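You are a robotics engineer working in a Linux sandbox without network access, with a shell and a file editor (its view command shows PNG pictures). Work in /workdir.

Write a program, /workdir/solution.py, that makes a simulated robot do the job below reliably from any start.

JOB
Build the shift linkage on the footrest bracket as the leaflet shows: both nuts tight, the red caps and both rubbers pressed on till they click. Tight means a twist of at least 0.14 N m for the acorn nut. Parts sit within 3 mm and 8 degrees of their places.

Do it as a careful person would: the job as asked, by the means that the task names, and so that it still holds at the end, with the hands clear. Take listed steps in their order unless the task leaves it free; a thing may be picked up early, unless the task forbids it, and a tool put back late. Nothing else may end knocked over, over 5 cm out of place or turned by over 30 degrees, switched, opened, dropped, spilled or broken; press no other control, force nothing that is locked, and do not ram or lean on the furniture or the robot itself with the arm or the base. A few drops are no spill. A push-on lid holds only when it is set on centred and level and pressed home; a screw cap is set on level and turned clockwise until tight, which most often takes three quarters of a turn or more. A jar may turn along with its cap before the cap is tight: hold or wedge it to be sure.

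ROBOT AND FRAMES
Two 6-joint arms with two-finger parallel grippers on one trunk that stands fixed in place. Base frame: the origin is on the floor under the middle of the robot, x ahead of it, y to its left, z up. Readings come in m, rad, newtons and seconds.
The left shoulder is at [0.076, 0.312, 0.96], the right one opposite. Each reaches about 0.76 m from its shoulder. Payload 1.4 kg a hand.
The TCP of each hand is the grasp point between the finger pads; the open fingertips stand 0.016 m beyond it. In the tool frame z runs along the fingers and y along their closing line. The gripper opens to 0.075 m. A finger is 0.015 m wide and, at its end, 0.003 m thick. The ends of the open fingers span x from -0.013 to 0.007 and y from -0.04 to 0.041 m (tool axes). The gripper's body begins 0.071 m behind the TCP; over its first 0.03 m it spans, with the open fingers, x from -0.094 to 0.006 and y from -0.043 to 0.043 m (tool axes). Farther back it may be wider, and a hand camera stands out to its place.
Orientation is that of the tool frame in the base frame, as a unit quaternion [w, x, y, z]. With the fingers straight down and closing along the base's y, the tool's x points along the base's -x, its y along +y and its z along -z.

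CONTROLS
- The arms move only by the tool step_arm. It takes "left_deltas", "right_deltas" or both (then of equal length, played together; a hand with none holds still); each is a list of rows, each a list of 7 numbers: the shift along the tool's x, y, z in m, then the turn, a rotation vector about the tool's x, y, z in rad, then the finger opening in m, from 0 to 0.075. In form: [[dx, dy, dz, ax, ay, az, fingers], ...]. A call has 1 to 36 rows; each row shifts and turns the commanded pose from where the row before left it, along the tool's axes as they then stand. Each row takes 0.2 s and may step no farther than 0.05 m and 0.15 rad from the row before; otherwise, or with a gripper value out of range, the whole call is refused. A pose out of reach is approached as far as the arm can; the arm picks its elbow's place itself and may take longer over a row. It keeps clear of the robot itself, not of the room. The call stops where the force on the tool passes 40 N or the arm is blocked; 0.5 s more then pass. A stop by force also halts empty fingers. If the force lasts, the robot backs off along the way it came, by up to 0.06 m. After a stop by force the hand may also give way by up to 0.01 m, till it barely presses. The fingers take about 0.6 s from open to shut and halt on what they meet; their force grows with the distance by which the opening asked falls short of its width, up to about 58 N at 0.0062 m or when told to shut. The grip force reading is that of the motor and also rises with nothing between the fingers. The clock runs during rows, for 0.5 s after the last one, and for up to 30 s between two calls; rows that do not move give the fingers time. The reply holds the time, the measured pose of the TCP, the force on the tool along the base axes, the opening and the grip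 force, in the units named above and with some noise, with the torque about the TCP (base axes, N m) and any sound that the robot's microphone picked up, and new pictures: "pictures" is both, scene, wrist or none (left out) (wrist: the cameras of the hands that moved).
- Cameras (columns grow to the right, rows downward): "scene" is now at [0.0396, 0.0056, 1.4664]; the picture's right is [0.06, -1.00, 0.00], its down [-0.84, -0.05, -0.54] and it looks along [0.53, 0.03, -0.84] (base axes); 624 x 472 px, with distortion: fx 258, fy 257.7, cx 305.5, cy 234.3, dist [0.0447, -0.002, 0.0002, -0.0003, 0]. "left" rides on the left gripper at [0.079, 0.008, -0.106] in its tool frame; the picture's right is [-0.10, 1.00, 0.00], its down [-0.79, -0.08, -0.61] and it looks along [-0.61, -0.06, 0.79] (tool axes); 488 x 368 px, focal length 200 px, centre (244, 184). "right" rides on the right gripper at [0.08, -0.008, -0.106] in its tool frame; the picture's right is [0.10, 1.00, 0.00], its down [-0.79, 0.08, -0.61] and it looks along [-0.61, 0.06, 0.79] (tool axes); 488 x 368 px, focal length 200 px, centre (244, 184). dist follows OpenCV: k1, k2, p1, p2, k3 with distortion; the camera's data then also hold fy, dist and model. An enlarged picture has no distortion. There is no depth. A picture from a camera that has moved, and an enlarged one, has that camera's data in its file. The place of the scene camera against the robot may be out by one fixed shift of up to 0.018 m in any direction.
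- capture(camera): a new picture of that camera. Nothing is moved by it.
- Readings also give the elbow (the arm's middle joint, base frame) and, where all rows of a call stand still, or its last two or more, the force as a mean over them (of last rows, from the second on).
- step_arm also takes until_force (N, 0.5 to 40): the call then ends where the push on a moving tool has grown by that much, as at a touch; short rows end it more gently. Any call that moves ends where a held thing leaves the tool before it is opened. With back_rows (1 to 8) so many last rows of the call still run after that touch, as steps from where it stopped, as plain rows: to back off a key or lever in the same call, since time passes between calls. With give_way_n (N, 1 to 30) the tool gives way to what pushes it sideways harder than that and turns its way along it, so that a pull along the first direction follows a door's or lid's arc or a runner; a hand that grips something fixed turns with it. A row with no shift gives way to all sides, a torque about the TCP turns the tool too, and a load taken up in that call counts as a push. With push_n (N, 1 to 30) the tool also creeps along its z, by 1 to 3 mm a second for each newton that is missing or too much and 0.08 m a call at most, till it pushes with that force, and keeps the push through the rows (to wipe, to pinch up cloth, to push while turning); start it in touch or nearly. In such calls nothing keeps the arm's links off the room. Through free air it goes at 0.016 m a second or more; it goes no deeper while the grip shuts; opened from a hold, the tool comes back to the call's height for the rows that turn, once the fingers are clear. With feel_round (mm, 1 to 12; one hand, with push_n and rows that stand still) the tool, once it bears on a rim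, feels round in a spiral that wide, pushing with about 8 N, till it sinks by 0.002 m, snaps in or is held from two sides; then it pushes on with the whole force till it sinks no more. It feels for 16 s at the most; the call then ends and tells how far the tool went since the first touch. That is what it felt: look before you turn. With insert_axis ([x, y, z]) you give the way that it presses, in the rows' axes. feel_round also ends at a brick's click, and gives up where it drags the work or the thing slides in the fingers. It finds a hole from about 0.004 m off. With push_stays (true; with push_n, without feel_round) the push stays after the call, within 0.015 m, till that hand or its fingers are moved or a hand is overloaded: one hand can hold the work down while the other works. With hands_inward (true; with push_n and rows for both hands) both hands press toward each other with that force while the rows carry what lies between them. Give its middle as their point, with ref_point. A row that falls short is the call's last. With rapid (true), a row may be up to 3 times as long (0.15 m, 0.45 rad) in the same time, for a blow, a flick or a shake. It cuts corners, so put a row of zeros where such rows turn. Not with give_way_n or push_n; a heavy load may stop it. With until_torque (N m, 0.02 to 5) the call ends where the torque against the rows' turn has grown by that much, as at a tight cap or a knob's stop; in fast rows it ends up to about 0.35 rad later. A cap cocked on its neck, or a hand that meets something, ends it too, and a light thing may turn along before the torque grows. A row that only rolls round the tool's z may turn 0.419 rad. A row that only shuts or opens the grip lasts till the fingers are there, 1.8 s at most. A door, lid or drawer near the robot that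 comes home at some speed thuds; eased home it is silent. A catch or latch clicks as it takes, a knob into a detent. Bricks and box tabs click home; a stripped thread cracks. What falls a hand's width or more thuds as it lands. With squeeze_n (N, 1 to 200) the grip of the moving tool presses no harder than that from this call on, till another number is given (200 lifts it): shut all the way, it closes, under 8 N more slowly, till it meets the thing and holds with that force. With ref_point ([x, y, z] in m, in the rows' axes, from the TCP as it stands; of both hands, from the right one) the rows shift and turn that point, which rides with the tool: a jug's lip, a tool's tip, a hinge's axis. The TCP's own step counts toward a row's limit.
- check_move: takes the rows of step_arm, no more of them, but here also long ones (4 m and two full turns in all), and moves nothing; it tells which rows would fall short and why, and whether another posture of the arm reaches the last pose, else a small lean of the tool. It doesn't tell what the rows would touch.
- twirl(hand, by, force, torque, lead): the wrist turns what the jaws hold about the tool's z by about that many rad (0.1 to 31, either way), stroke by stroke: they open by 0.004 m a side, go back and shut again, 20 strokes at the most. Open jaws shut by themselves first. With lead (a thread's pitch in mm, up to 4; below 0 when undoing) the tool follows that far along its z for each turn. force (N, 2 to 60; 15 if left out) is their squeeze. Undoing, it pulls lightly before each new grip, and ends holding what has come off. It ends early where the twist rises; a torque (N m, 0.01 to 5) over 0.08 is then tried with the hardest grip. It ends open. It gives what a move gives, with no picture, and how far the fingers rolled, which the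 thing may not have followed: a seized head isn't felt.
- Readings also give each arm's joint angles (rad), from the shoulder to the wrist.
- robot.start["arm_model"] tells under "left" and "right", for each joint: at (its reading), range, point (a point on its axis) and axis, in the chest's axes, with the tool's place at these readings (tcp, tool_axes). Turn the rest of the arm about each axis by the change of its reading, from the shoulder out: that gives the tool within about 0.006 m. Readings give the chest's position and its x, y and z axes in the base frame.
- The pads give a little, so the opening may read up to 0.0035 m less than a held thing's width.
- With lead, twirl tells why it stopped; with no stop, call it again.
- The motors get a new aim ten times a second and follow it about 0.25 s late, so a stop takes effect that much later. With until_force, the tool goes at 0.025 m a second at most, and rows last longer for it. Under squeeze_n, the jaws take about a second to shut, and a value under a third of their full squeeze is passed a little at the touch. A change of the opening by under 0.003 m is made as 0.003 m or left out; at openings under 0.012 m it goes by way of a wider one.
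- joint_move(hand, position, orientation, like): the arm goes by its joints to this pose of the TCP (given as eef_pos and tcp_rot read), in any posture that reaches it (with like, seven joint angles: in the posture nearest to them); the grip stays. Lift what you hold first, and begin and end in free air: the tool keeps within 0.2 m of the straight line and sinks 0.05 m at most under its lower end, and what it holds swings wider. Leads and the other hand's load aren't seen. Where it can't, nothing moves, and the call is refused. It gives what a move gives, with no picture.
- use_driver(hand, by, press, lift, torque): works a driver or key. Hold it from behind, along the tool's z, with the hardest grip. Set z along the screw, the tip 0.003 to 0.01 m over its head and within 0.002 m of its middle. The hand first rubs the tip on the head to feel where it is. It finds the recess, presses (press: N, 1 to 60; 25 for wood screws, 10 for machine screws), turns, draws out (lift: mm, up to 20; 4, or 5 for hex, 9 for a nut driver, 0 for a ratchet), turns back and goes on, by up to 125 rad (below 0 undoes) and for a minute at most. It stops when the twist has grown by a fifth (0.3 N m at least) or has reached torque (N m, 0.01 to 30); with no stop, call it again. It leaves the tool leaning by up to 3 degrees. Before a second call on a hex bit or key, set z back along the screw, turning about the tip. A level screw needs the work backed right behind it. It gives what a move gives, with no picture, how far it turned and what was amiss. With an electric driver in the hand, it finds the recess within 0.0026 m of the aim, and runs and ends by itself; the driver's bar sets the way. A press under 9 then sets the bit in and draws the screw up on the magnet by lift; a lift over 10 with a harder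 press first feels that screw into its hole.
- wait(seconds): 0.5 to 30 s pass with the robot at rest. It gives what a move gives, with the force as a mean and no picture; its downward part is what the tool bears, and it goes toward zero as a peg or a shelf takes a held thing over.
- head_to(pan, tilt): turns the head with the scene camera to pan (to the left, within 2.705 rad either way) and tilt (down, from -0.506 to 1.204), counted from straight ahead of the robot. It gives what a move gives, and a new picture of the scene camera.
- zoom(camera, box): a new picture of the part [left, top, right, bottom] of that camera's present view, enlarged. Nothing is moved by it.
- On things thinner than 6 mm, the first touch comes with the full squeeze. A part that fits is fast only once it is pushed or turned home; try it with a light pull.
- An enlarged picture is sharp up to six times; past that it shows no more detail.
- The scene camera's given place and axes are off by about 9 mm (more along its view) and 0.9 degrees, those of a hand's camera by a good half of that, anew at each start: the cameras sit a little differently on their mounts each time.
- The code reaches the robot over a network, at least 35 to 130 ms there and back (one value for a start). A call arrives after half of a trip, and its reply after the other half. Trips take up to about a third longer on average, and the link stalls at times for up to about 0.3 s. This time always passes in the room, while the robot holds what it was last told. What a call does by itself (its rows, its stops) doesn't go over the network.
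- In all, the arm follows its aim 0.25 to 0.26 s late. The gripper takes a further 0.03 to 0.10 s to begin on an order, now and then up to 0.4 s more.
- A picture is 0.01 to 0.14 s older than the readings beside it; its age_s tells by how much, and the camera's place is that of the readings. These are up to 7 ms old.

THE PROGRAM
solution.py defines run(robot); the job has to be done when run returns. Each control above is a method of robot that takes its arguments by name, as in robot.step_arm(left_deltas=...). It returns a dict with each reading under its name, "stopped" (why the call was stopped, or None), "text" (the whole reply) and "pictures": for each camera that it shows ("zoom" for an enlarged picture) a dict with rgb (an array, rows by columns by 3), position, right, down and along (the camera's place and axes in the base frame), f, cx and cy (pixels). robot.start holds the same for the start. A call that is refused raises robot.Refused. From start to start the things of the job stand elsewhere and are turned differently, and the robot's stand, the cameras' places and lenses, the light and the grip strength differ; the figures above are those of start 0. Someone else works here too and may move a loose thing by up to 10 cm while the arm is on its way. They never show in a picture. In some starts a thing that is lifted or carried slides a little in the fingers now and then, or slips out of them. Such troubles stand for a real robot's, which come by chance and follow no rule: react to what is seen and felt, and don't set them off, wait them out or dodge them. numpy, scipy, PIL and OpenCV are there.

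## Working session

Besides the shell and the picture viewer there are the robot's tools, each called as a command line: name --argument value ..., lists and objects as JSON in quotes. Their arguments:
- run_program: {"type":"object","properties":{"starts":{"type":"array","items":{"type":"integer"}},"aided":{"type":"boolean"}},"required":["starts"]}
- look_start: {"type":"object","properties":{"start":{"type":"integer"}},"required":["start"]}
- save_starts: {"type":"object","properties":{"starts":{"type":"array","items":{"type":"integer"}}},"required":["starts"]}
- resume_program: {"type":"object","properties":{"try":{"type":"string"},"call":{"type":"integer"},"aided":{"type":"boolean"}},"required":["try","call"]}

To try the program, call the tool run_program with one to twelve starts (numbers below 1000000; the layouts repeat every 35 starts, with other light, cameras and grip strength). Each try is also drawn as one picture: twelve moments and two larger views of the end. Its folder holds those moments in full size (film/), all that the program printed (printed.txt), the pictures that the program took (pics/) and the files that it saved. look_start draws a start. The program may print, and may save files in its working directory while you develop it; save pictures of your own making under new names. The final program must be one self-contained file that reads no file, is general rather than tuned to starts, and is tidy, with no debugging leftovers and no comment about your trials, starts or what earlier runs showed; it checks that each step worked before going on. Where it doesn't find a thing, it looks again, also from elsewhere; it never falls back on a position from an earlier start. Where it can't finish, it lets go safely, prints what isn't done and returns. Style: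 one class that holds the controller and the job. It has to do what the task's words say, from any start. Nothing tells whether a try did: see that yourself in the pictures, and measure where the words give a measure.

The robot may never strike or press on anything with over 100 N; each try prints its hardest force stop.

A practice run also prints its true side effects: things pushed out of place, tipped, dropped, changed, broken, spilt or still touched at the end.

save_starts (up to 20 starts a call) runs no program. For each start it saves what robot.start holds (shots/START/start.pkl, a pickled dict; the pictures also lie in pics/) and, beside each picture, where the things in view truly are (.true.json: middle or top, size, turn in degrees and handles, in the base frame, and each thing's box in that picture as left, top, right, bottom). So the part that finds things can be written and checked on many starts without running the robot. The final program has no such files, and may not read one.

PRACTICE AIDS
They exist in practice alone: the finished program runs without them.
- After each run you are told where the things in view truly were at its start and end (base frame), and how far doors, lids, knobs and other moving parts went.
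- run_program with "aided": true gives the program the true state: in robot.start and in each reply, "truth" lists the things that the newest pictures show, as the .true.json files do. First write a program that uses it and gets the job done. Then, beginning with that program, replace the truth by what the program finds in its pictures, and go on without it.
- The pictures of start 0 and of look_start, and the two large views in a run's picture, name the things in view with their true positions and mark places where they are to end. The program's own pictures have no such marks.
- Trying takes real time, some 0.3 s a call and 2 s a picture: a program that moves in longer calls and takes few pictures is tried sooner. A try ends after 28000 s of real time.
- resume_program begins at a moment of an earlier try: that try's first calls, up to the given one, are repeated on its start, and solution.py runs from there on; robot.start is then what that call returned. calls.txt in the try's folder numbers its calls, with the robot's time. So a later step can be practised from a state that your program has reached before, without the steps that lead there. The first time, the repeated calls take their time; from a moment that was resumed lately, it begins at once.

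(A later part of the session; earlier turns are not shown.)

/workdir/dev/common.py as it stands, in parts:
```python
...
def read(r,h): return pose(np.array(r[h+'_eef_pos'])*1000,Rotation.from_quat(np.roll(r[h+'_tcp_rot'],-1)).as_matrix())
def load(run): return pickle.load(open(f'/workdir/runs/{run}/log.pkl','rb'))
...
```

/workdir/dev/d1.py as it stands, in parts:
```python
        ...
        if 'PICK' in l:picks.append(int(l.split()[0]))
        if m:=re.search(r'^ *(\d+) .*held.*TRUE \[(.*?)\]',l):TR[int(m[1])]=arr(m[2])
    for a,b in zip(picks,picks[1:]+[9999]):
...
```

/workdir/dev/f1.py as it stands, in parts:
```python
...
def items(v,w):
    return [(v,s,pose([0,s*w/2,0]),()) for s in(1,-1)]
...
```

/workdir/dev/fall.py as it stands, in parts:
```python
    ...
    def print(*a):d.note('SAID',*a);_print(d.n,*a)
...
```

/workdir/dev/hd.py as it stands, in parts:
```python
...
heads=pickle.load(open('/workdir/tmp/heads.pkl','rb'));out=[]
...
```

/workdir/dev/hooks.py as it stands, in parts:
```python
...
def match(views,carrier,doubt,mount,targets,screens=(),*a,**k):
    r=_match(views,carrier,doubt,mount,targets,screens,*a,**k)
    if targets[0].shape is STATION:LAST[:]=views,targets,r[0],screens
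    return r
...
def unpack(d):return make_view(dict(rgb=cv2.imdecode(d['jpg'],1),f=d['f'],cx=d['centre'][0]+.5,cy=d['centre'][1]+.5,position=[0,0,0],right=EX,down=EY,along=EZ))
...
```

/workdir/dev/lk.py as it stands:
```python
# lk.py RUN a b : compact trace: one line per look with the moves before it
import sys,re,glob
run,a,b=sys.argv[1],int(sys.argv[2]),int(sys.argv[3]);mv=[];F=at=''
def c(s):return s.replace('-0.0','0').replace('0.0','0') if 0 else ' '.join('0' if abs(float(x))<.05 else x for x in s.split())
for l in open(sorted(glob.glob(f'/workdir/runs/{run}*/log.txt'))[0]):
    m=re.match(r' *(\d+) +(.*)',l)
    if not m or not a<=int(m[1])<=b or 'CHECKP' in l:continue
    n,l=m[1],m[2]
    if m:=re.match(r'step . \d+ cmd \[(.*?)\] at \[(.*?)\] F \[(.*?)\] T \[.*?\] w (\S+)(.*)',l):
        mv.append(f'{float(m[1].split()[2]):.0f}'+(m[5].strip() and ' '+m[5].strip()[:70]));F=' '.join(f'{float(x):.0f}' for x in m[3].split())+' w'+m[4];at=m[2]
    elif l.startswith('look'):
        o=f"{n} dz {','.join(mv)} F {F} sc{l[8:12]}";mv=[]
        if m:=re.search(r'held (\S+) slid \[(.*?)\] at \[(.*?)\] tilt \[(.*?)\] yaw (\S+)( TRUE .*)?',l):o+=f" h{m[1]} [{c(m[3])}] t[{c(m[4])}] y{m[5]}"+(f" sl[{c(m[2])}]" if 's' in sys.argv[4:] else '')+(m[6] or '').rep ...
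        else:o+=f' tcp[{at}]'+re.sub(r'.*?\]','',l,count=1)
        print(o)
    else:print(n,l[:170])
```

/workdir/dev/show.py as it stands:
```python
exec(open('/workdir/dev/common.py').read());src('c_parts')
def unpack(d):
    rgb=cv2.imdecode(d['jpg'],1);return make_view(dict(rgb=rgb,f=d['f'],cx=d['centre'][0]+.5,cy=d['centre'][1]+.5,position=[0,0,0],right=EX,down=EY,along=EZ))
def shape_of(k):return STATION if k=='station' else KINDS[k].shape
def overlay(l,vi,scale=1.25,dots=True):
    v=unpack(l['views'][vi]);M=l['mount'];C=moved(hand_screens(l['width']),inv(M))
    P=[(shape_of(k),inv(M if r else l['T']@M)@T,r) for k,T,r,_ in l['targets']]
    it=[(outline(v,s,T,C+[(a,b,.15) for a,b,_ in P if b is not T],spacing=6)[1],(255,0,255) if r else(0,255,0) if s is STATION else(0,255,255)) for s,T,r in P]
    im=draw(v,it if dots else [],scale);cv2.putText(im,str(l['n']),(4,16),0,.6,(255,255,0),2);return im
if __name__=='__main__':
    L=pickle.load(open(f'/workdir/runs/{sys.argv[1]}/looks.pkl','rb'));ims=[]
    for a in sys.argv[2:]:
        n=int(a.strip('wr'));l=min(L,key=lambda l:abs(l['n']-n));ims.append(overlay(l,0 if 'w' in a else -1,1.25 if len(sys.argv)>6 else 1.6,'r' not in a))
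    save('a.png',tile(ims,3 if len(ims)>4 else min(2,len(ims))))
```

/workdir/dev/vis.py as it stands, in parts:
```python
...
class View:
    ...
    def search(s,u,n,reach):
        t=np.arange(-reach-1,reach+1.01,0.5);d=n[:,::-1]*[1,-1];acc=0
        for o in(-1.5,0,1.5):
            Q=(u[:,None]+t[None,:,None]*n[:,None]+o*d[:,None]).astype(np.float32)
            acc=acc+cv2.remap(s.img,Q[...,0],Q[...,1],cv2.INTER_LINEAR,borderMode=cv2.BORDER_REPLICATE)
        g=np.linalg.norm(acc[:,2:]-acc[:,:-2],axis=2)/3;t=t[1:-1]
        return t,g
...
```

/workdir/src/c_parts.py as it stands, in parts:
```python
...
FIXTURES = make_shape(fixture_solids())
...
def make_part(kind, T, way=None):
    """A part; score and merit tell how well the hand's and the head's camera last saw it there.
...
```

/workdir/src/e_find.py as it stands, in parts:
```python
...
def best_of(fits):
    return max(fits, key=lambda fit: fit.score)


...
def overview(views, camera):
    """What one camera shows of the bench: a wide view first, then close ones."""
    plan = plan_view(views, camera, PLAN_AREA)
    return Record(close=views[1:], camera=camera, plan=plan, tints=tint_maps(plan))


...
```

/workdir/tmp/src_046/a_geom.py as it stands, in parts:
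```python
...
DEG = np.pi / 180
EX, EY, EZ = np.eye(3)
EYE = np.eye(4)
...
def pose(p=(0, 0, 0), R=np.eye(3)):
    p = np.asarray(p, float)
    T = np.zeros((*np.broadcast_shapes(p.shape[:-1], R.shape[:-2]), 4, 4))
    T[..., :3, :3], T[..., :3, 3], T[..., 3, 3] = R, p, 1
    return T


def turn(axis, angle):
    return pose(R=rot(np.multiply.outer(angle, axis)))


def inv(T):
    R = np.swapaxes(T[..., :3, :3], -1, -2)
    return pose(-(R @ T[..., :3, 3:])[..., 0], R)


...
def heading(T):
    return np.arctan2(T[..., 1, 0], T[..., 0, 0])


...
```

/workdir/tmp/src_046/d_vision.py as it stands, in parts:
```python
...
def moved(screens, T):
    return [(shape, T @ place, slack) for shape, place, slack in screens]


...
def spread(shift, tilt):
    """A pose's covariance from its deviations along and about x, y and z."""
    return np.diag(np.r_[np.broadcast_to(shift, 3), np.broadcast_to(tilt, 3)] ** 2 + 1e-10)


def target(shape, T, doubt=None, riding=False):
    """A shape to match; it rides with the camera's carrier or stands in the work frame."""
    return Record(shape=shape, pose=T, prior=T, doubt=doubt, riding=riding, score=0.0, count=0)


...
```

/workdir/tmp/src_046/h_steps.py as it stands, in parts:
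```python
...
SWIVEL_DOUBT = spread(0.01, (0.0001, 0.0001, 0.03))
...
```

```bash
cd /workdir; awk '$1>=934 && $1<=992' runs/047_start16/log.txt | grep -vE "CHECK" | sed -e 's/    look sc//' -e 's/held.*TRUE/TRUE/' | cut -c1-150
```

```text
 934 step l 1 cmd [0.1 -0.4 -2.6] at [-53.9 -35.3 69.3] F [-0.1 -0.1 0.2] T [-0.01  0.06  0.02] w 5.8/48   
 936  0.78/917 d [0.4 0.3 -0.1 0.1 0.0 -0.0] aim -1.8 built 0.00 0.47 0.33 0.39 0.40 0.25 lv 7.2 TRUE [-50.0 -35.0 59.0] t4 y0.0
 936 TAP 4 True
 937 step l 1 cmd [-0.3 3.7 0.3] at [-53.0 -34.3 67.9] F [0.5 -1.7 -0.7] T [0.06 0.01 0.03] w 5.8/48   
 938 step l 1 cmd [-0.7 3.1 1.2] at [-53.2 -34.0 68.2] F [1.2 -1.3 -0.4] T [ 0.03  0.05 -0.01] w 5.8/48   
 939 step l 1 cmd [-0.5 1.8 1.1] at [-53.6 -33.6 68.8] F [-0.4 -1.5 -1.5] T [-0.01  0.03  0.01] w 5.8/48   
 940 step l 1 cmd [-0.2 1.6 1.0] at [-53.6 -33.5 69.6] F [-1.5 -0.1 -1.2] T [-0.09 -0.07 -0.02] w 5.8/48   
 941 step l 1 cmd [-0.2 1.5 0.3] at [-53.5 -33.3 70.4] F [-0.9 -1.2 -0.3] T [-0.07  0.    0.04] w 5.8/48   
 942 step l 1 cmd [-0.3 1.4 -0.3] at [-53.5 -33.3 70.6] F [-0.3 -1.7 -0.4] T [-0.04  0.   -0.02] w 5.8/48   
 944  0.78/909 d [-0.8 -1.1 0.3 -0.2 0.2 -0.1] aim -3.8 built 0.00 0.22 0.51 0.52 0.46 0.43 lv 1.5 TRUE [-51.0 -34.0 61.0] t5 y-1.0
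 945 step l 1 cmd [0.2 4.2 -1.3] at [-54.3 -33.1 70.3] F [0.1 -3.1 -0.6] T [-0.03  0.01  0.08] w 5.8/48   
 946 step l 1 cmd [0.2 3.0 -0.8] at [-54.1 -31.8 70.3] F [-0.9 -1.2 -1.0] T [-0.02  0.01  0.04] w 5.8/48   
 947 step l 1 cmd [0.2 1.1 -0.6] at [-52.5 -24.2 70.6] F [-1.8 -1.5 -0.8] T [-0.04 -0.01 -0.01] w 5.8/48   
 948 step l 1 cmd [-0.7 -5.8 -0.5] at [-52.1 -24.5 69.8] F [1.6 -2.0 -1.5] T [ 0.01 -0.02  0.  ] w 5.8/48   
 949 step l 1 cmd [-1.0 -5.5 -0.2] at [-53.1 -26.9 69.4] F [0.1 0.7 -0.1] T [-0.03 -0.01  0.01] w 5.8/48   
 950 step l 1 cmd [-0.5 -3.2 -0.1] at [-53.0 -27.3 69.4] F [0.1 -0.7 -0.6] T [ 0.02  0.   -0.02] w 5.8/48   
 952  0.78/940 d [0.5 1.4 0.3 0.3 -0.0 0.3] aim -1.3 built 0.00 0.23 0.75 0.47 0.47 0.17 lv 1.5 TRUE [-49.0 -25.0 60.0] t3 y1.0
 953 step l 1 cmd [-0.8 -4.3 -0.4] at [-52.8 -26.7 69.3] F [1.0 -0.2 0.1] T [-0.03 -0.02 -0.04] w 5.8/48   
 954 step l 1 cmd [-0.6 -3.4 -0.0] at [-53.1 -27.1 69.0] F [0.4 1.4 0.0] T [ 0.07 -0.01 -0.03] w 5.8/48   
 955 step l 1 cmd [-0.5 -1.9 0.1] at [-53.1 -27.3 68.9] F [1.6 1.5 -0.1] T [-0.02 -0.07  0.01] w 5.8/48   
 956 step l 1 cmd [-0.5 -1.8 0.2] at [-53.6 -27.7 69.0] F [1.3 2.6 -0.2] T [ 0.06 -0.04 -0.02] w 5.8/47   
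 957 step l 1 cmd [-0.2 -1.5 0.2] at [-54.1 -27.9 69.1] F [2.8 2.0 -1.6] T [ 0.04 -0.05 -0.06] w 5.8/48   
 958 step l 1 cmd [0.2 -1.4 0.2] at [-54.2 -28.2 68.8] F [0.6 2.2 -0.5] T [ 0.03 -0.02 -0.06] w 5.8/48   
 960  0.77/937 d [0.7 1.7 0.6 0.4 -0.0 0.3] aim -2.6 built 0.00 0.26 0.77 0.40 0.44 0.18 lv 1.5 TRUE [-50.0 -25.0 60.0] t4 y0.0
 961 step l 1 cmd [-0.2 -3.6 -0.0] at [-54.9 -36.8 70.1] F [2.1 0.3 -1.0] T [ 0.05  0.02 -0.04] w 5.8/48   
 962 step l 1 cmd [0.6 6.6 -0.5] at [-54.5 -34.3 69.5] F [2.7 -1.1 -0.3] T [ 0.03  0.03 -0.06] w 5.8/48   
 963 step l 1 cmd [0.3 4.2 -0.2] at [-54.4 -33.6 68.7] F [1.5 -1.5 -0.2] T [ 0.06 -0.05 -0.02] w 5.8/48   
 964 step l 1 cmd [0.3 3.6 0.4] at [-54.0 -33.1 68.9] F [-1.0 -0.5 -0.4] T [-0.04  0.03  0.01] w 5.8/48   
 965 step l 1 cmd [-0.0 3.0 0.3] at [-54.0 -33.2 69.0] F [-1.2 1.0 0.2] T [-0.06 -0.01 -0.05] w 5.8/48   
 966 step l 1 cmd [-0.0 3.2 0.1] at [-53.9 -32.9 69.3] F [-0.5 -0.9 0.3] T [-0.02 -0.01 -0.01] w 5.8/48   
 968  0.76/913 d [-1.4 -2.0 0.3 -0.4 0.2 -0.4] aim -2.3 built 0.00 0.28 0.33 0.49 0.40 0.41 lv 1.5 TRUE [-52.0 -35.0 59.0] t5 y-1.0
 969 step l 1 cmd [0.9 4.8 -0.2] at [-55.0 -34.3 69.1] F [-1.2 -1.2 -1.3] T [-0.06  0.03  0.01] w 5.8/48   
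 970 step l 1 cmd [0.6 4.2 -0.1] at [-54.9 -33.4 69.1] F [-0.3 -2.6 -0.1] T [-0.02 -0.02  0.04] w 5.8/48   
 971 step l 1 cmd [0.6 3.3 -0.1] at [-54.4 -32.2 69.5] F [0.9 -3.8 0.2] T [-0.03  0.04  0.01] w 5.8/48   
 972 step l 1 cmd [0.3 1.4 -0.1] at [-52.2 -23.3 70.3] F [-0.5 -1.4 -0.6] T [-0.09  0.01 -0.04] w 5.8/48   
 973 step l 1 cmd [-0.9 -6.6 -0.3] at [-52.5 -24.2 69.8] F [0.3 0.0 1.1] T [-0.03 -0.05 -0.03] w 5.8/48   
 974 step l 1 cmd [-0.8 -5.8 -0.2] at [-53.2 -25.5 69.4] F [1.3 -0.5 -0.6] T [-0.02  0.02 -0.06] w 5.8/47   
 976  0.77/938 d [0.8 0.9 0.3 0.1 0.1 0.3] aim -1.3 built 0.00 0.24 0.77 0.53 0.50 0.00 lv 1.5 TRUE [-49.0 -23.0 60.0] t3 y0.0
 977 step l 2 cmd [-0.7 -3.7 -1.8] at [-52.3 -25.8 70.3] F [-1.2 2.1 0.8] T [-0.13  0.06 -0.06] w 5.8/48   
 979  0.80/1045 d [-0.1 0.3 -0.3 0.1 -0.1 0.1] aim 1.4 built 0.00 0.26 0.69 0.38 0.49 0.20 lv 1.5 TRUE [-49.0 -24.0 60.0] t3 y0.0
 980 step l 2 cmd [-0.8 -3.2 -2.3] at [-52.5 -25.9 70.4] F [0.2 1.7 1.0] T [-0.12  0.02 -0.01] w 5.8/48   
 982  0.78/1059 d [0.1 0.3 -0.0 0.1 -0.0 -0.0] aim 4.1 built 0.00 0.25 0.67 0.47 0.49 0.00 lv 1.5 TRUE [-49.0 -24.0 61.0] t3 y0.0
 983 step l 2 cmd [-4.2 -1.0 -4.7] at [-52.6 -26.7 69.7] F [-0.2 2.4 1.6] T [-0.11 -0.02  0.09] w 5.8/48   
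 985  0.77/944 d [0.2 1.0 0.6 0.1 -0.1 0.1] aim 7.8 built 0.00 0.25 0.74 0.39 0.44 0.20 lv 1.5 TRUE [-49.0 -24.0 60.0] t3 y0.0
 986 step l 2 cmd [-4.1 -1.0 -4.7] at [-53.0 -25.6 68.1] F [2.1 1.1 3.5] T [-0.21  0.    0.09] w 5.8/48   
 988  0.77/958 d [0.3 -0.1 0.6 0.1 -0.1 0.1] aim 10.0 built 0.00 0.24 0.71 0.42 0.47 0.00 lv 1.5 TRUE [-49.0 -24.0 59.0] t4 y0.0
 989 step l 2 cmd [-3.9 -1.1 -4.1] at [-55.0 -25.7 65.0] F [0.3 2.1 3.0] T [-0.15 -0.08  0.07] w 5.8/48   
 991  0.78/936 d [0.2 0.4 -0.0 0.1 0.0 0.0] aim 10.1 built 0.00 0.23 0.75 0.45 0.44 0.00 lv 1.5 TRUE [-51.0 -24.0 55.0] t6 y-1.0
 991 TAP 4 True
 992 step l 2 cmd [1.2 -3.2 -3.9] at [-54.8 -26.0 64.7] F [-1.8 4.1 6.5] T [-0.24 -0.03  0.11] w 5.8/48   
```

```bash
cd /workdir; for s in 4 6 8 9 12 13 15; do echo == $s; awk '/PLACE rod/{p=1} /BUILT rod/{p=0} p' runs/047_start$s/log.txt | grep -E "look|TAP" | sed -E -e 's/ +look sc.* lv/ lv/' -e 's/held ([0-9.]+) slid.*TRUE \[[^ ]+ ([^ ]+) ([^ ]+)\]/y\2 z\3/' -e 's/ y-?[0-9].0$//' -e 's/\.0 / /g' | tr '\n' '|' | sed -E 's/ +/ /g'; echo; done
```

```text
== 4
1101 lv 0.2 y-30 z83 t0|1105 lv 0.5 y-32 z72 t6|1109 lv 0.5 y-31 z71 t6|1112 lv 1.1 y-30 z69 t6|1115 lv 1.4 y-30 z69 t6|1118 lv 1.3 y-30 z65 t4|1121 lv 0.7 y-31 z61 t5|1124 lv 0.7 y-30 z59 t5|1124 TAP 4 True|1127 lv 1.1 y-30 z57 t4|1130 lv 0.7 y-30 z57 t3|1133 lv 1.4 y-32 z56 t2|1136 lv 1.9 y-32 z55 t1|1136 TAP 4 True|1139 lv 1.8 y-32 z52 t1|1142 lv 2 y-32 z50 t1|1145 lv 2.2 y-32 z48 t1|1148 lv 2.3 y-32 z46 t0|1150 lv 2.2 y-32 z46 t0|1155 lv 1.9|
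== 6
1066 lv -0.5 y-34 z84 t1|1070 lv -0.5 y-31 z70 t4|1074 lv -0.5 y-30 z69 t5|1077 lv 0.4 y-30 z69 t5|1080 lv -0.4 y-30 z69 t5|1083 lv -0.5 y-30 z63 t5|1086 lv -0.3 y-30 z59 t4|1086 TAP 4 True|1092 lv 0.6 y-30 z58 t4|1095 lv 0.4 y-31 z57 t4|1098 lv -0.3 y-31 z57 t4|1101 lv -0.4 y-31 z57 t4|1104 lv -1.7 y-31 z57 t3|1107 lv -0.8 y-32 z56 t3|1110 lv 0.4 y-32 z53 t3|1110 TAP 4 True|1113 lv 0.2 y-32 z48 t3|1116 lv 0.8 y-32 z46 t3|1119 lv 0.8 y-32 z46 t2|1122 lv 0.8 y-32 z46 t2|1125 lv 0.7 y-32 z46 t2|1128 lv 0.8 y-32 z46 t1|1131 lv 1 y-32 z46 t1|1134 lv 1.1 y-32 z46 t0|1136 lv 1.1 y-32 z46 t0|1141 lv 0.8|
== 8
 899 lv 0.5 y-31 z87 t0| 906 lv 1.2 y-30 z72 t6| 909 lv 1.2 y-31 z72 t6| 912 lv 1.2 y-30 z71 t7| 915 lv 1.2 y-30 z69 t6| 918 lv 1 y-30 z66 t6| 921 lv 0.5 y-30 z61 t6| 921 TAP 4 True| 924 lv -0.6 y-29 z60 t6| 927 lv -0.8 y-29 z58 t4| 930 lv -0.9 y-29 z59 t3| 933 lv -0.2 y-30 z59 t3| 936 lv 0.6 y-31 z59 t2| 936 TAP 4 True| 939 lv 1.2 y-31 z56 t2| 942 lv 1.2 y-31 z54 t2| 945 lv 1.2 y-31 z52 t2| 948 lv 1.5 y-32 z50 t2| 951 lv 1.9 y-32 z48 t2| 954 lv 2 y-32 z47 t2| 956 lv 1.9 y-32 z47 t2| 961 lv 2.6|
== 9
1020 lv -0.8 y-28 z83 t1|1026 lv -0.9 y-30 z73 t3|1030 lv -0.8 y-29 z72 t3|1033 lv -0.9 y-28 z70 t3|1036 lv -1 y-28 z69 t3|1039 lv -0.6 y-28 z66 t3|1042 lv -0.9 y-28 z65 t3|1045 lv -0.9 y-29 z64 t3|1048 lv -1.1 y-29 z62 t3|1048 TAP 4 True|1056 lv -1 y-29 z62 t2|1062 lv -0.8 y-29 z62 t2|1066 lv -0.9 y-29 z62 t2|1069 lv -0.8 y-29 z62 t2|1072 lv -0.9 y-29 z61 t1|1075 lv -1 y-29 z61 t1|1078 lv -1.1 y-29 z59 t1|1081 lv -1.3 y-29 z55 t1|1081 TAP 4 True|1084 lv -1.2 y-29 z50 t2|1087 lv -1.2 y-29 z46 t2|1089 lv -1.2 y-29 z46 t2|1094 lv -1.4|
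== 12
 937 lv 3.9 y-31 z83 t1| 941 lv 3.9 y-34 z71 t5| 945 lv 3.8 y-32 z72 t5| 948 lv 3.9 y-32 z70 t5| 951 lv 4 y-32 z69 t5| 954 lv 4 y-32 z67 t5| 957 lv 4.1 y-32 z64 t5| 960 lv 4 y-32 z62 t5| 963 lv 4 y-32 z59 t5| 963 TAP 4 True| 970 lv 4 y-32 z60 t5| 978 lv 3.7 y-31 z62 t5| 985 lv 3 y-31 z61 t4| 989 lv 2.6 y-30 z61 t4| 992 lv 2.3 y-30 z60 t4| 995 lv 1.9 y-29 z59 t3| 998 lv 1.8 y-29 z59 t3|1001 lv 1.7 y-29 z59 t2|1004 lv 1.7 y-29 z59 t2|1007 lv 1.7 y-29 z59 t2|1010 lv 1.6 y-29 z58 t3|1013 lv 1.6 y-29 z58 t3|1016 lv 1.6 y-29 z57 t4|1016 TAP 4 False|1020 lv 1.5 y-29 z61 t5|1026 lv 1.5 y-29 z61 t5|1029 lv 1.5 y-29 z60 t4|1032 lv 1.4 y-29 z59 t3|1035 lv 1.4 y-29 z59 t2|1038 lv 1.4 y-30 z59 t2|1041 lv 1.4 y-30 z58 t2|1044 lv 1.5 y-30 z58 t2|1047 lv 1.5 y-30 z58 t2|1050 lv 1.6 y-30 z58 t2|1053 lv 1.6 y-30 z57 t3|1056 lv 1.6 y-30 z57 t3|1056 TAP 7 True|1059 lv 1.7 y-30 z57 t3|1062 lv 1.9 y-30 z48 t2|1065 lv 2 y-30 z47 t1|1067 lv 2 y-30 z47 t1|1072 lv 1.7|
== 13
 814 lv 0 y-31 z87 t0| 818 lv 0.5 y-30 z70 t4| 821 lv 0.5 y-29 z69 t4| 824 lv 0.2 y-30 z68 t4| 827 lv 0.3 y-29 z67 t4| 830 lv 0.5 y-29 z64 t4| 833 lv 0.3 y-29 z62 t4| 836 lv 0.5 y-29 z59 t4| 836 TAP 4 True| 839 lv 0.3 y-29 z57 t4| 842 lv 0.5 y-29 z56 t3| 845 lv 0.5 y-29 z55 t1| 845 TAP 4 True| 848 lv 0.2 y-29 z52 t0| 851 lv 0.4 y-29 z48 t1| 854 lv 0.2 y-29 z46 t1| 857 lv 0.3 y-29 z46 t1| 860 lv 0.4 y-29 z46 t1| 863 lv 0 y-29 z46 t1| 866 lv 0.2 y-29 z46 t0| 868 lv 0.3 y-29 z46 t0| 873 lv 0.3|
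== 15
1265 lv -0.2 y-28 z83 t1|1270 lv -0 y-30 z70 t5|1277 lv -0 y-30 z71 t5|1280 lv -0.1 y-30 z70 t5|1283 lv -0.1 y-29 z67 t5|1286 lv -0.1 y-29 z64 t5|1289 lv -0.1 y-29 z61 t5|1292 lv -0.1 y-29 z59 t5|1292 TAP 4 True|1297 lv 0.6 y-29 z58 t4|1300 lv -0.1 y-29 z58 t4|1303 lv 0 y-29 z59 t4|1306 lv -0 y-30 z58 t3|1309 lv 0 y-30 z58 t2|1312 lv 0.1 y-30 z56 t2|1312 TAP 4 True|1315 lv 0.1 y-30 z51 t1|1318 lv 0.1 y-30 z48 t0|1321 lv 0.1 y-30 z46 t0|1324 lv 0.1 y-30 z46 t0|1326 lv 0.1 y-30 z46 t0|1331 lv 0.1|
```

```bash
cd /workdir; cat > dev/lv.py <<'EOF'
import sys,re,glob
for f in sorted(sum([glob.glob(f'/workdir/runs/{a}*/log.txt') for a in sys.argv[1:]],[])):
    o=[];last=None
    for l in open(f):
        if m:=re.search(r'(STEP|PLACE|BUILT) (\w+)',l):
            if m[1]!='STEP':o.append(m[1][0]+':'+m[2][:3])
            if m[1]=='PLACE' and m[2]=='rod':break
        if m:=re.search(r'built \S+ (\S+) .*?lv (\S+)',l) or re.search(r'built \S+ (\S+) lv (\S+)',l):
            v=float(m[2])
            if last is None or abs(v-last)>1.5:o.append(f'{l.split()[0]}={v:.0f}');last=v
    print(f.split('/')[-2],*o[2:])
EOF
python3 dev/lv.py 047 045 042
```

```text
042_start10 P:lev 191=2 B:lev P:was 224=-0 B:was P:shi B:shi 345=2 P:piv 375=-0 516=2 B:piv P:sha B:sha 827=-0 P:rod
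042_start11 P:lev P:lev 291=0 B:lev P:was B:was P:shi 394=2 400=0 B:shi P:piv B:piv 697=-2 P:sha 856=0 B:sha P:rod
042_start2 P:lev 194=1 B:lev P:was B:was P:shi B:shi 364=2 380=1 P:piv 560=-2 B:piv P:sha P:sha P:sha P:sha 986=-4 1046=-2 B:sha P:rod
042_start4 P:lev 273=-1 B:lev P:was B:was 379=2 385=4 P:shi 455=1 514=-1 B:shi 546=0 P:piv B:piv P:sha 830=-4 B:sha P:rod
042_start5 P:lev 194=1 B:lev P:was B:was P:shi B:shi P:piv 513=3 566=1 B:piv P:sha B:sha 818=-0 824=2 P:rod
042_start6 P:lev 199=0 B:lev P:was B:was P:shi B:shi P:piv 546=3 577=-0 B:piv P:sha P:sha 770=-3 781=-1 794=-3 853=-1 868=-3 894=-1 1003=-3
042_start8 P:lev 186=0 B:lev P:was B:was 265=-2 P:shi 401=-0 B:shi P:piv 628=-4 663=-8 B:piv P:sha 708=-9 711=-8 727=-9 778=-8 B:sha P:rod
042_start9 P:lev 208=0 B:lev P:was B:was 291=-2 P:shi 322=-0
045_start12 P:lev
045_start13 P:lev 209=2 B:lev P:was B:was P:shi B:shi P:piv 523=5 560=9 B:piv
045_start14 P:lev 199=1 B:lev P:was B:was P:shi B:shi P:piv 579=-2 B:piv P:sha B:sha P:rod
045_start15
045_start4 P:lev 216=0 B:lev P:was B:was P:shi 412=-1 420=1 B:shi P:piv B:piv P:sha 706=-2 779=-4 804=-1 838=-2 B:sha 880=-1 P:rod
045_start6 P:lev 194=0 B:lev P:was B:was 302=2 P:shi 325=0 B:shi 430=4 P:piv 436=1 B:piv P:sha B:sha P:rod
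045_start8 P:lev 237=1 B:lev P:was B:was P:shi 407=-2 416=-6 P:shi 462=-0 499=-2 516=1 B:shi P:piv 704=-2 767=-4 B:piv 788=-6 P:sha 822=-4 B:sha P:rod
045_start9 B:bus P:lev 247=1 B:lev P:was 304=-2 B:was 333=-5 P:shi 342=-0 B:shi 434=1 P:piv 546=3 B:piv
047_start12 P:lev 269=6 B:lev P:was B:was 341=7 360=5 P:shi B:shi P:piv B:piv P:sha 681=3 733=5 884=3 B:sha 906=4 P:rod
047_start13 P:lev 244=1 B:lev P:was B:was P:shi B:shi P:piv B:piv P:sha B:sha P:rod
047_start15 P:lev 352=0 B:lev P:was B:was 480=2 493=4 P:shi 505=7 535=5 541=3 561=1 B:shi P:piv B:piv P:sha P:sha B:sha 1244=-1 P:rod
047_start16 P:lev 256=6 B:lev P:was B:was P:shi 392=4 B:shi 415=7 P:piv B:piv P:sha B:sha P:rod
047_start4 P:lev 266=-0 B:lev P:was B:was P:shi B:shi P:piv 690=2 727=-0 B:piv P:sha B:sha P:rod
047_start6 P:lev 220=1 B:lev P:was B:was P:shi 388=2 412=5 420=2 B:shi 446=1 P:piv B:piv P:sha 697=-1 B:sha P:rod
047_start8 P:lev 203=1 B:lev P:was B:was 292=-1 337=1 P:shi 355=-1 402=-3 405=-2 B:shi 422=1 P:piv 601=2 627=1 B:piv 653=-1 P:sha 737=1 815=-1 B:sha 869=1 P:rod
047_start9 P:lev 214=0 B:lev P:was B:was 285=-1 311=-3 319=-2 322=-4 325=-1 P:shi B:shi 398=0 P:piv B:piv 675=-2 687=-0 711=-4 720=-2 724=-0 727=-2 730=-1 748=1 755=-1 P:sha 781=1 B:sha 991=-1 P:rod
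```

```bash
cd /workdir; awk '$1>=1070 && $1<=1795' runs/047_start16/log.txt | awk '/PLACE rod/{p=1} /SAID|BUILT rod/{p=0;print "\n"} p' | grep -E "look|TAP|^$" | sed -E -e 's/ +look sc.* built [^ ]+ ([^ ]+) .* lv/ s\1 lv/' -e 's/held ([0-9.]+) slid.*TRUE \[[^ ]+ ([^ ]+) ([^ ]+)\]/y\2 z\3/' -e 's/ y-?[0-9].0$//' -e 's/\.0 / /g' | tr '\n' '|' | sed -E -e 's/ +/ /g' -e 's/\|\|+/\n/g'; echo; python3 dev/lk.py 047_start16 236 257 s
```

```text
1077 s0.50 lv -5.6 y-28 z89 t1|1081 s0.48 lv -5.5 y-27 z73 t6|1086 s0.49 lv -5.5 y-25 z72 t7|1089 s0.45 lv -5.5 y-25 z70 t7|1092 s0.47 lv -5.5 y-24 z67 t6|1095 s0.49 lv -5.5 y-24 z65 t6|1098 s0.46 lv -5.6 y-25 z62 t6|1101 s0.48 lv -5.5 y-25 z60 t6|1101 TAP 4 True|1109 s0.21 lv -5.5 y-34 z60 t6|1117 s0.20 lv -5.5 y-33 z61 t7|1125 s0.46 lv -7.6 y-24 z62 t5|1133 s0.17 lv -7.6 y-35 z61 t7|1136 s0.18 lv -7.6 y-35 z60 t7|1139 s0.17 lv -7.6 y-35 z59 t6|1142 s0.15 lv -7.6 y-34 z58 t5|1145 s0.13 lv -7.6 y-34 z58 t5|1148 s0.14 lv -7.6 y-34 z58 t5|1151 s0.14 lv -7.6 y-34 z58 t5|1154 s0.15 lv -7.6 y-33 z58 t5|1157 s0.43 lv -6.7 y-25 z59 t4|1160 s0.43 lv -6.7 y-24 z58 t4|1160 TAP 4 False|1164 s0.40 lv -6.8 y-25 z58 t5|1172 s0.42 lv -6.4 y-25 z62 t5|1180 s0.18 lv -6.4 y-34 z60 t7|1188 s0.15 lv -6.4 y-33 z60 t7|1196 s0.41 lv -6.6 y-25 z62 t5|1199 s0.42 lv -6.5 y-25 z61 t5|1202 s0.42 lv -6.5 y-26 z60 t3|1205 s0.43 lv -6.2 y-26 z59 t3|1208 s0.46 lv -6 y-26 z59 t3|1208 TAP 7 True|1211 s0.44 lv -6 y-26 z59 t4|1214 s0.43 lv -5.9 y-26 z59 t4|1217 s0.43 lv -5 y-27 z56 t6|1220 s0.23 lv -5 y-31 z54 t7|1223 s0.24 lv -5 y-31 z54 t7|1226 s0.23 lv -5 y-31 z54 t7|1229 s0.22 lv -5 y-31 z54 t7|1231 s0.35 lv 2.3 y-31 z54 t7
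1311 s0.50 lv 1.5 y-28 z92 t4 y180.0|1320 s0.57 lv 1.8 y-30 z72 t5|1323 s0.60 lv 1.9 y-31 z73 t5|1326 s0.52 lv 2.1 y-31 z74 t5|1329 s0.57 lv 2 y-31 z73 t5|1332 s0.62 lv 2.1 y-30 z70 t5|1335 s0.60 lv 1.8 y-30 z68 t5|1338 s0.67 lv 1.9 y-30 z67 t5|1341 s0.59 lv 2.1 y-30 z66 t5|1344 s0.57 lv 1.7 y-31 z64 t6|1347 s0.55 lv 1.7 y-31 z62 t5|1347 TAP 4 True|1355 s0.58 lv 1.8 y-31 z61 t5|1362 s0.55 lv 1.3 y-31 z61 t5|1369 s0.59 lv -0.2 y-28 z61 t5|1372 s0.64 lv -0.3 y-28 z61 t5|1375 s0.63 lv -0.1 y-28 z60 t4|1378 s0.65 lv -0.1 y-28 z61 t4|1381 s0.58 lv 0 y-28 z61 t4|1384 s0.67 lv 0.1 y-28 z60 t5|1387 s0.61 lv -0.2 y-28 z58 t6|1390 s0.56 lv -0.1 y-28 z55 t8|1390 TAP 4 True|1393 s0.58 lv -0.2 y-28 z55 t8|1396 s0.58 lv -0 y-28 z55 t8|1399 s0.56 lv -0.1 y-28 z54 t8|1402 s0.55 lv -0.1 y-28 z54 t7|1405 s0.54 lv 0.3 y-28 z54 t7|1408 s0.59 lv 0.4 y-28 z54 t7|1410 s0.57 lv 0.4 y-28 z54 t7
1476 s0.44 lv -1.3 y-26 z91 t1|1482 s0.45 lv -1.2 y-27 z68 t5|1486 s0.40 lv -1 y-28 z70 t5|1489 s0.42 lv -1.2 y-28 z69 t5|1492 s0.45 lv -1.2 y-28 z69 t5|1495 s0.46 lv -1.2 y-28 z66 t5|1498 s0.45 lv -1.2 y-28 z64 t5|1501 s0.42 lv -1.2 y-28 z62 t5|1504 s0.46 lv -1.2 y-28 z60 t5|1504 TAP 4 True|1507 s0.46 lv -1.2 y-28 z59 t5|1512 s0.46 lv -1.3 y-28 z59 t5|1515 s0.48 lv -1.3 y-28 z58 t4|1518 s0.49 lv -1.3 y-29 z59 t3|1521 s0.47 lv -1.2 y-29 z59 t3|1524 s0.46 lv -1.2 y-29 z59 t3|1527 s0.44 lv -1.1 y-29 z58 t4|1530 s0.47 lv -1.1 y-29 z58 t4|1533 s0.49 lv -1.1 y-29 z56 t6|1533 TAP 4 True|1536 s0.47 lv -1.2 y-29 z54 t8|1539 s0.47 lv -1.2 y-29 z54 t8|1542 s0.46 lv -1.1 y-29 z54 t8|1545 s0.45 lv -1.1 y-29 z54 t8|1548 s0.43 lv -1.1 y-29 z54 t8|1551 s0.44 lv -1 y-29 z54 t8|1553 s0.43 lv -1 y-29 z54 t8
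1603 s0.42 lv -1.1 y-27 z91 t1|1607 s0.43 lv -0.9 y-29 z69 t5|1611 s0.42 lv -0.8 y-28 z69 t5|1614 s0.41 lv -0.8 y-28 z66 t5|1617 s0.45 lv -1 y-28 z64 t5|1620 s0.45 lv -1 y-28 z62 t5|1623 s0.44 lv -0.9 y-28 z60 t5|1623 TAP 4 True|1628 s0.45 lv -1 y-28 z60 t5|1631 s0.46 lv -1 y-29 z59 t3|1634 s0.44 lv -1 y-29 z59 t3|1637 s0.47 lv -0.9 y-29 z59 t3|1640 s0.45 lv -0.9 y-29 z59 t3|1643 s0.45 lv -0.8 y-29 z58 t4|1646 s0.47 lv -0.9 y-29 z58 t4|1649 s0.46 lv -0.9 y-29 z57 t4|1652 s0.48 lv -0.9 y-29 z55 t7|1652 TAP 4 True|1655 s0.43 lv -1 y-29 z54 t7|1658 s0.45 lv -1.1 y-29 z54 t7|1661 s0.44 lv -1 y-29 z54 t7|1664 s0.43 lv -1 y-29 z54 t7|1667 s0.43 lv -1.4 y-29 z54 t7|1670 s0.42 lv -1.5 y-29 z54 t7|1672 s0.41 lv -1.5 y-29 z54 t7
1721 s0.60 lv -1.9 y-31 z82 t1 y180.0|1725 s0.61 lv -1.4 y-26 z69 t4|1730 s0.58 lv -1.3 y-27 z69 t5|1733 s0.57 lv -1.4 y-28 z69 t5|1736 s0.57 lv -0.1 y-30 z68 t5|1739 s0.55 lv -0.5 y-30 z66 t5|1742 s0.62 lv -0.2 y-30 z63 t5|1745 s0.62 lv -0.5 y-30 z60 t5|1748 s0.57 lv -0.5 y-30 z57 t5|1748 TAP 4 True|1751 s0.64 lv -1.7 y-29 z57 t4|1754 s0.59 lv -0.6 y-30 z57 t4|1757 s0.56 lv 0.9 y-32 z56 t3|1760 s0.60 lv 1 y-32 z55 t3|1760 TAP 4 True|1763 s0.55 lv 1.1 y-32 z54 t2|1766 s0.58 lv 1.2 y-32 z51 t2|1769 s0.62 lv 1.1 y-32 z49 t1|1772 s0.58 lv 1.3 y-32 z48 t1|1775 s0.52 lv 1.3 y-32 z47 t1|1778 s0.51 lv 1.3 y-32 z47 t1|1781 s0.51 lv 1.4 y-32 z45 t0|1784 s0.45 lv 1.3 y-31 z45 t0|1786 s0.46 lv 1.3 y-31 z45 t0|1791 s0.55 lv 0.8

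236 dz  F  sc0.76 h0.36 [-3.4 40.5 37.3] t[-0.4 0] y0.3 sl[-0.4 0 0.6 0.6 0.1 0.5] T [11 31 62] t0 y7
239 dz -10 F 1 1 10 w34.2/41 sc0.75 h0.34 [-3.4 40.5 37.0] t[-0.4 -0.1] y0.2 sl[-0.4 0 0.6 0.6 0.1 0.5] T [11 31 61] t0 y7
242 dz -10 F -0 -0 15 w34.2/40 sc0.73 h0.32 [-3.6 40.4 35.1] t[-0.4 0] y0.3 sl[-0.4 0 0.6 0.6 0.1 0.5] T [11 31 59] t0 y7
245 dz -10 F 1 -1 15 w34.2/41 sc0.65 h0.30 [-5.1 40.1 34.9] t[-0.5 0.1] y0.4 sl[-0.4 0 0.6 0.6 0.1 0.5] T [11 31 59] t0 y7
248 dz -9 F 2 -0 15 w34.2/40 sc0.67 h0.29 [-5.2 40.2 31.1] t[0 -0.1] y0.4 sl[-0.4 0 0.6 0.6 0.1 0.5] T [11 31 55] t1 y7
251 dz -10 F 1 -0 18 w34.2/41 sc0.67 h0.29 [-5.1 40.2 30.1] t[0 0] y0.4 sl[-0.4 0 0.6 0.6 0.1 0.5] T [11 31 54] t1 y7
256 dz 70,0,41 F 1 -1 -1 w45.1/0 sc0.76 tcp[-9.4 38.5 84.4] aim -3.6 built 0.67 0.56 lv 5.9
256 BUILT lever 0.56 [-0.3 -0.0 0.8 1.5 -1.1 5.9] True
256 STEP washer cpu 87 sim 249
```

```bash
cd /workdir; cat > tmp/t13.py <<'EOF'
__name__='x';exec(open('/workdir/dev/ff.py').read())
for f in sorted(glob.glob('/workdir/runs/047*/heads.pkl')):
    H=pickle.load(open(f,'rb'));o=[]
    for h in H:
        if 'shift arm' not in h['built'] or 'rod' in h['built']:continue
        t=[t for t in h['things'] if t['name']=='shift arm'];tl=[t for t in h['things'] if t['name']=='shift lever']
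        V=[unpack(v) for v in h['views']];sc=overview(V,h['head']);B={n:make_part(k,T) for n,(k,T) in h['built'].items()};r=[]
        for name in('shift arm','lever'):
            p=B[name];back=inv(sc.camera);screens=moved([(FIXTURES,EYE,0.15)]+[(q.shape,q.pose,0.15) for q in B.values() if q is not p],back)
            fits=[target(p.shape,p.pose@turn(EZ,a*DEG-heading(p.pose)),SWIVEL_DOUBT) for a in ((-3,-1.5,0,1.5,3) if name!='lever' else (-6,-3,0,3,6))]
            for fit in fits:match(sc.close,sc.camera,spread(0,0),EYE,[fit],screens,(4,3,2))
            r.append(heading(best_of(fits).pose)/DEG)
        o.append(f"{h['n']} n{len(h['built'])-4} est {heading(B['shift arm'].pose)/DEG:.1f} head {r[0]:.1f} true {t[0]['yaw']+90 if t else 99:.0f} (lv {r[1]:.1f}/{tl[0]['yaw']+90 if tl else 99:.0f})")
    print(f.split('/')[-2],*o,sep=' | ',flush=True)
EOF
OMP_NUM_THREADS=1 timeout 550 python3 tmp/t13.py; grep -h "PICK rod" runs/047*/log.txt | cut -c1-170
```

```text
047_start12 | 432 n0 est -0.1 head 1.0 true 0 (lv 5.7/5) | 636 n1 est -0.1 head 1.3 true 0 (lv 4.0/4) | 893 n2 est -0.1 head 3.0 true 2 (lv 3.9/4)
047_start13 | 398 n0 est -0.0 head -0.1 true -1 (lv 0.5/1) | 589 n1 est -0.0 head 0.2 true -1 (lv -0.2/0) | 792 n2 est -0.0 head -0.5 true -1 (lv -0.2/0)
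047_start15 | 570 n0 est 0.4 head 1.2 true 0 (lv 0.7/0) | 804 n1 est 0.4 head 1.3 true 0 (lv -0.7/0) | 867 n1 est 0.4 head 1.3 true 0 (lv -0.6/0) | 897 n1 est 0.4 head 1.2 true 0 (lv -0.6/0) | 1240 n2 est 0.4 head 1.1 true 0 (lv -0.7/0)
047_start16 | 412 n0 est -0.6 head -0.8 true -1 (lv 2.9/7) | 633 n1 est -0.6 head -0.8 true -1 (lv 6.3/6) | 887 n2 est -0.6 head 1.7 true 2 (lv 6.2/6) | 1037 n2 est -0.6 head 2.2 true 2 (lv -5.0/-6) | 1262 n2 est -0.6 head 2.3 true 2 (lv 1.8/1) | 1445 n2 est -0.6 head 2.4 true 2 (lv -1.2/-1) | 1580 n2 est -0.6 head 2.4 true 2 (lv -0.9/-1) | 1700 n2 est -0.6 head 2.5 true 2 (lv -1.8/-2)
047_start4 | 529 n0 est -0.3 head 1.5 true 1 (lv -0.5/0) | 736 n1 est -0.3 head 1.5 true 1 (lv 0.2/0) | 1030 n2 est -0.3 head 3.3 true 2 (lv 0.1/1) | 1051 n2 est -0.3 head 3.3 true 2 (lv 0.1/1) | 1067 n2 est -0.3 head 3.3 true 2 (lv 0.1/1)
047_start6 | 429 n0 est -0.8 head 0.8 true 0 (lv 2.2/2) | 661 n1 est -0.8 head 0.7 true 0 (lv -0.8/0) | 1024 n2 est -0.8 head 3.3 true 2 (lv -0.8/0)
047_start8 | 419 n0 est -0.5 head 1.0 true 0 (lv 0.4/1) | 636 n1 est -0.5 head 1.1 true 0 (lv 0.3/0) | 865 n2 est -0.5 head 3.1 true 2 (lv 0.4/1)
047_start9 | 382 n0 est 0.0 head 1.1 true 0 (lv 0.3/1) | 613 n1 est 0.0 head 0.9 true 0 (lv -1.3/-1) | 708 n1 est 0.0 head 0.9 true 0 (lv -1.0/-1) | 980 n2 est 0.0 head -0.0 true -1 (lv -1.0/-1)
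 893 PICK rod left cost 0.29 direct from [119.7 -10.3 16.3] z [4.9 1.7 -8.5] x [-0.9 9.8 1.5] place z [4.9 1.7 -8.5] x [-0.8 9.8 1.5] open 21.2
 792 PICK rod left cost 0.52 direct from [120.1 -10.0 16.5] z [3.4 0.0 -9.4] x [0.0 10.0 0.0] place z [3.4 -0.0 -9.4] x [0.0 10.0 -0.0] open 21.2
1240 PICK rod left cost 2.19 direct from [119.8 -10.4 16.3] z [4.7 -3.4 -8.1] x [1.7 9.4 -3.0] place z [4.7 -3.4 -8.1] x [1.6 9.4 -3.0] open 21.2
 887 PICK rod left cost 0.29 direct from [120.8 -9.6 15.5] z [3.4 -0.0 -9.4] x [0.0 10.0 -0.0] place z [3.4 -0.0 -9.4] x [0.1 10.0 -0.0] open 21.2
1037 PICK rod left cost 0.74 direct from [121.8 -7.6 15.6] z [5.0 1.6 -8.5] x [-0.6 9.9 1.5] place z [4.9 1.7 -8.5] x [-0.8 9.9 1.5] open 21.2
1262 PICK rod left cost 2.05 direct from [123.3 -5.7 13.0] z [1.6 -1.8 -9.7] x [-0.7 -9.8 1.7] place z [-1.7 1.8 -9.7] x [0.4 9.8 1.7] open 21.2
1445 PICK rod left cost 1.4 direct from [126.9 -4.4 12.8] z [1.3 -5.1 -8.5] x [1.2 8.6 -4.9] place z [1.4 -5.0 -8.5] x [1.0 8.7 -4.9] open 21.2
1580 PICK rod left cost 2.45 direct from [127.6 -0.9 14.9] z [1.3 -5.1 -8.5] x [1.3 8.6 -4.9] place z [1.4 -5.0 -8.5] x [1.0 8.7 -4.9] open 21.2
1700 PICK rod left cost 2.69 direct from [126.9 0.6 16.5] z [1.7 -1.8 -9.7] x [-0.6 -9.8 1.7] place z [-1.7 1.8 -9.7] x [0.4 9.8 1.7] open 21.2
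1030 PICK rod left cost 1.59 direct from [119.6 -10.2 16.6] z [4.9 -1.7 -8.5] x [0.9 9.8 -1.5] place z [4.9 -1.8 -8.5] x [0.9 9.8 -1.5] open 21.2
1051 PICK rod left cost 0.37 direct from [167.2 158.7 7.9] z [4.9 -1.7 -8.5] x [0.8 9.9 -1.5] place z [4.9 -1.8 -8.5] x [0.9 9.8 -1.5] open 21.2
1067 PICK rod left cost 1.65 direct from [120.1 -10.2 16.0] z [4.9 -1.7 -8.5] x [0.9 9.8 -1.5] place z [4.9 -1.8 -8.5] x [0.9 9.8 -1.5] open 21.2
1024 PICK rod left cost 2.53 direct from [119.9 -10.1 16.4] z [6.3 -1.7 -7.5] x [1.1 9.8 -1.3] place z [6.3 -1.8 -7.5] x [1.3 9.8 -1.3] open 21.2
 865 PICK rod left cost 1.45 direct from [120.4 -10.1 16.0] z [4.9 -1.7 -8.5] x [0.9 9.8 -1.5] place z [4.9 -1.8 -8.5] x [1.0 9.8 -1.5] open 21.2
 980 PICK rod left cost 2.25 direct from [120.1 -10.2 16.0] z [6.3 -1.7 -7.5] x [1.1 9.8 -1.3] place z [6.3 -1.7 -7.5] x [1.1 9.8 -1.3] open 21.2
```

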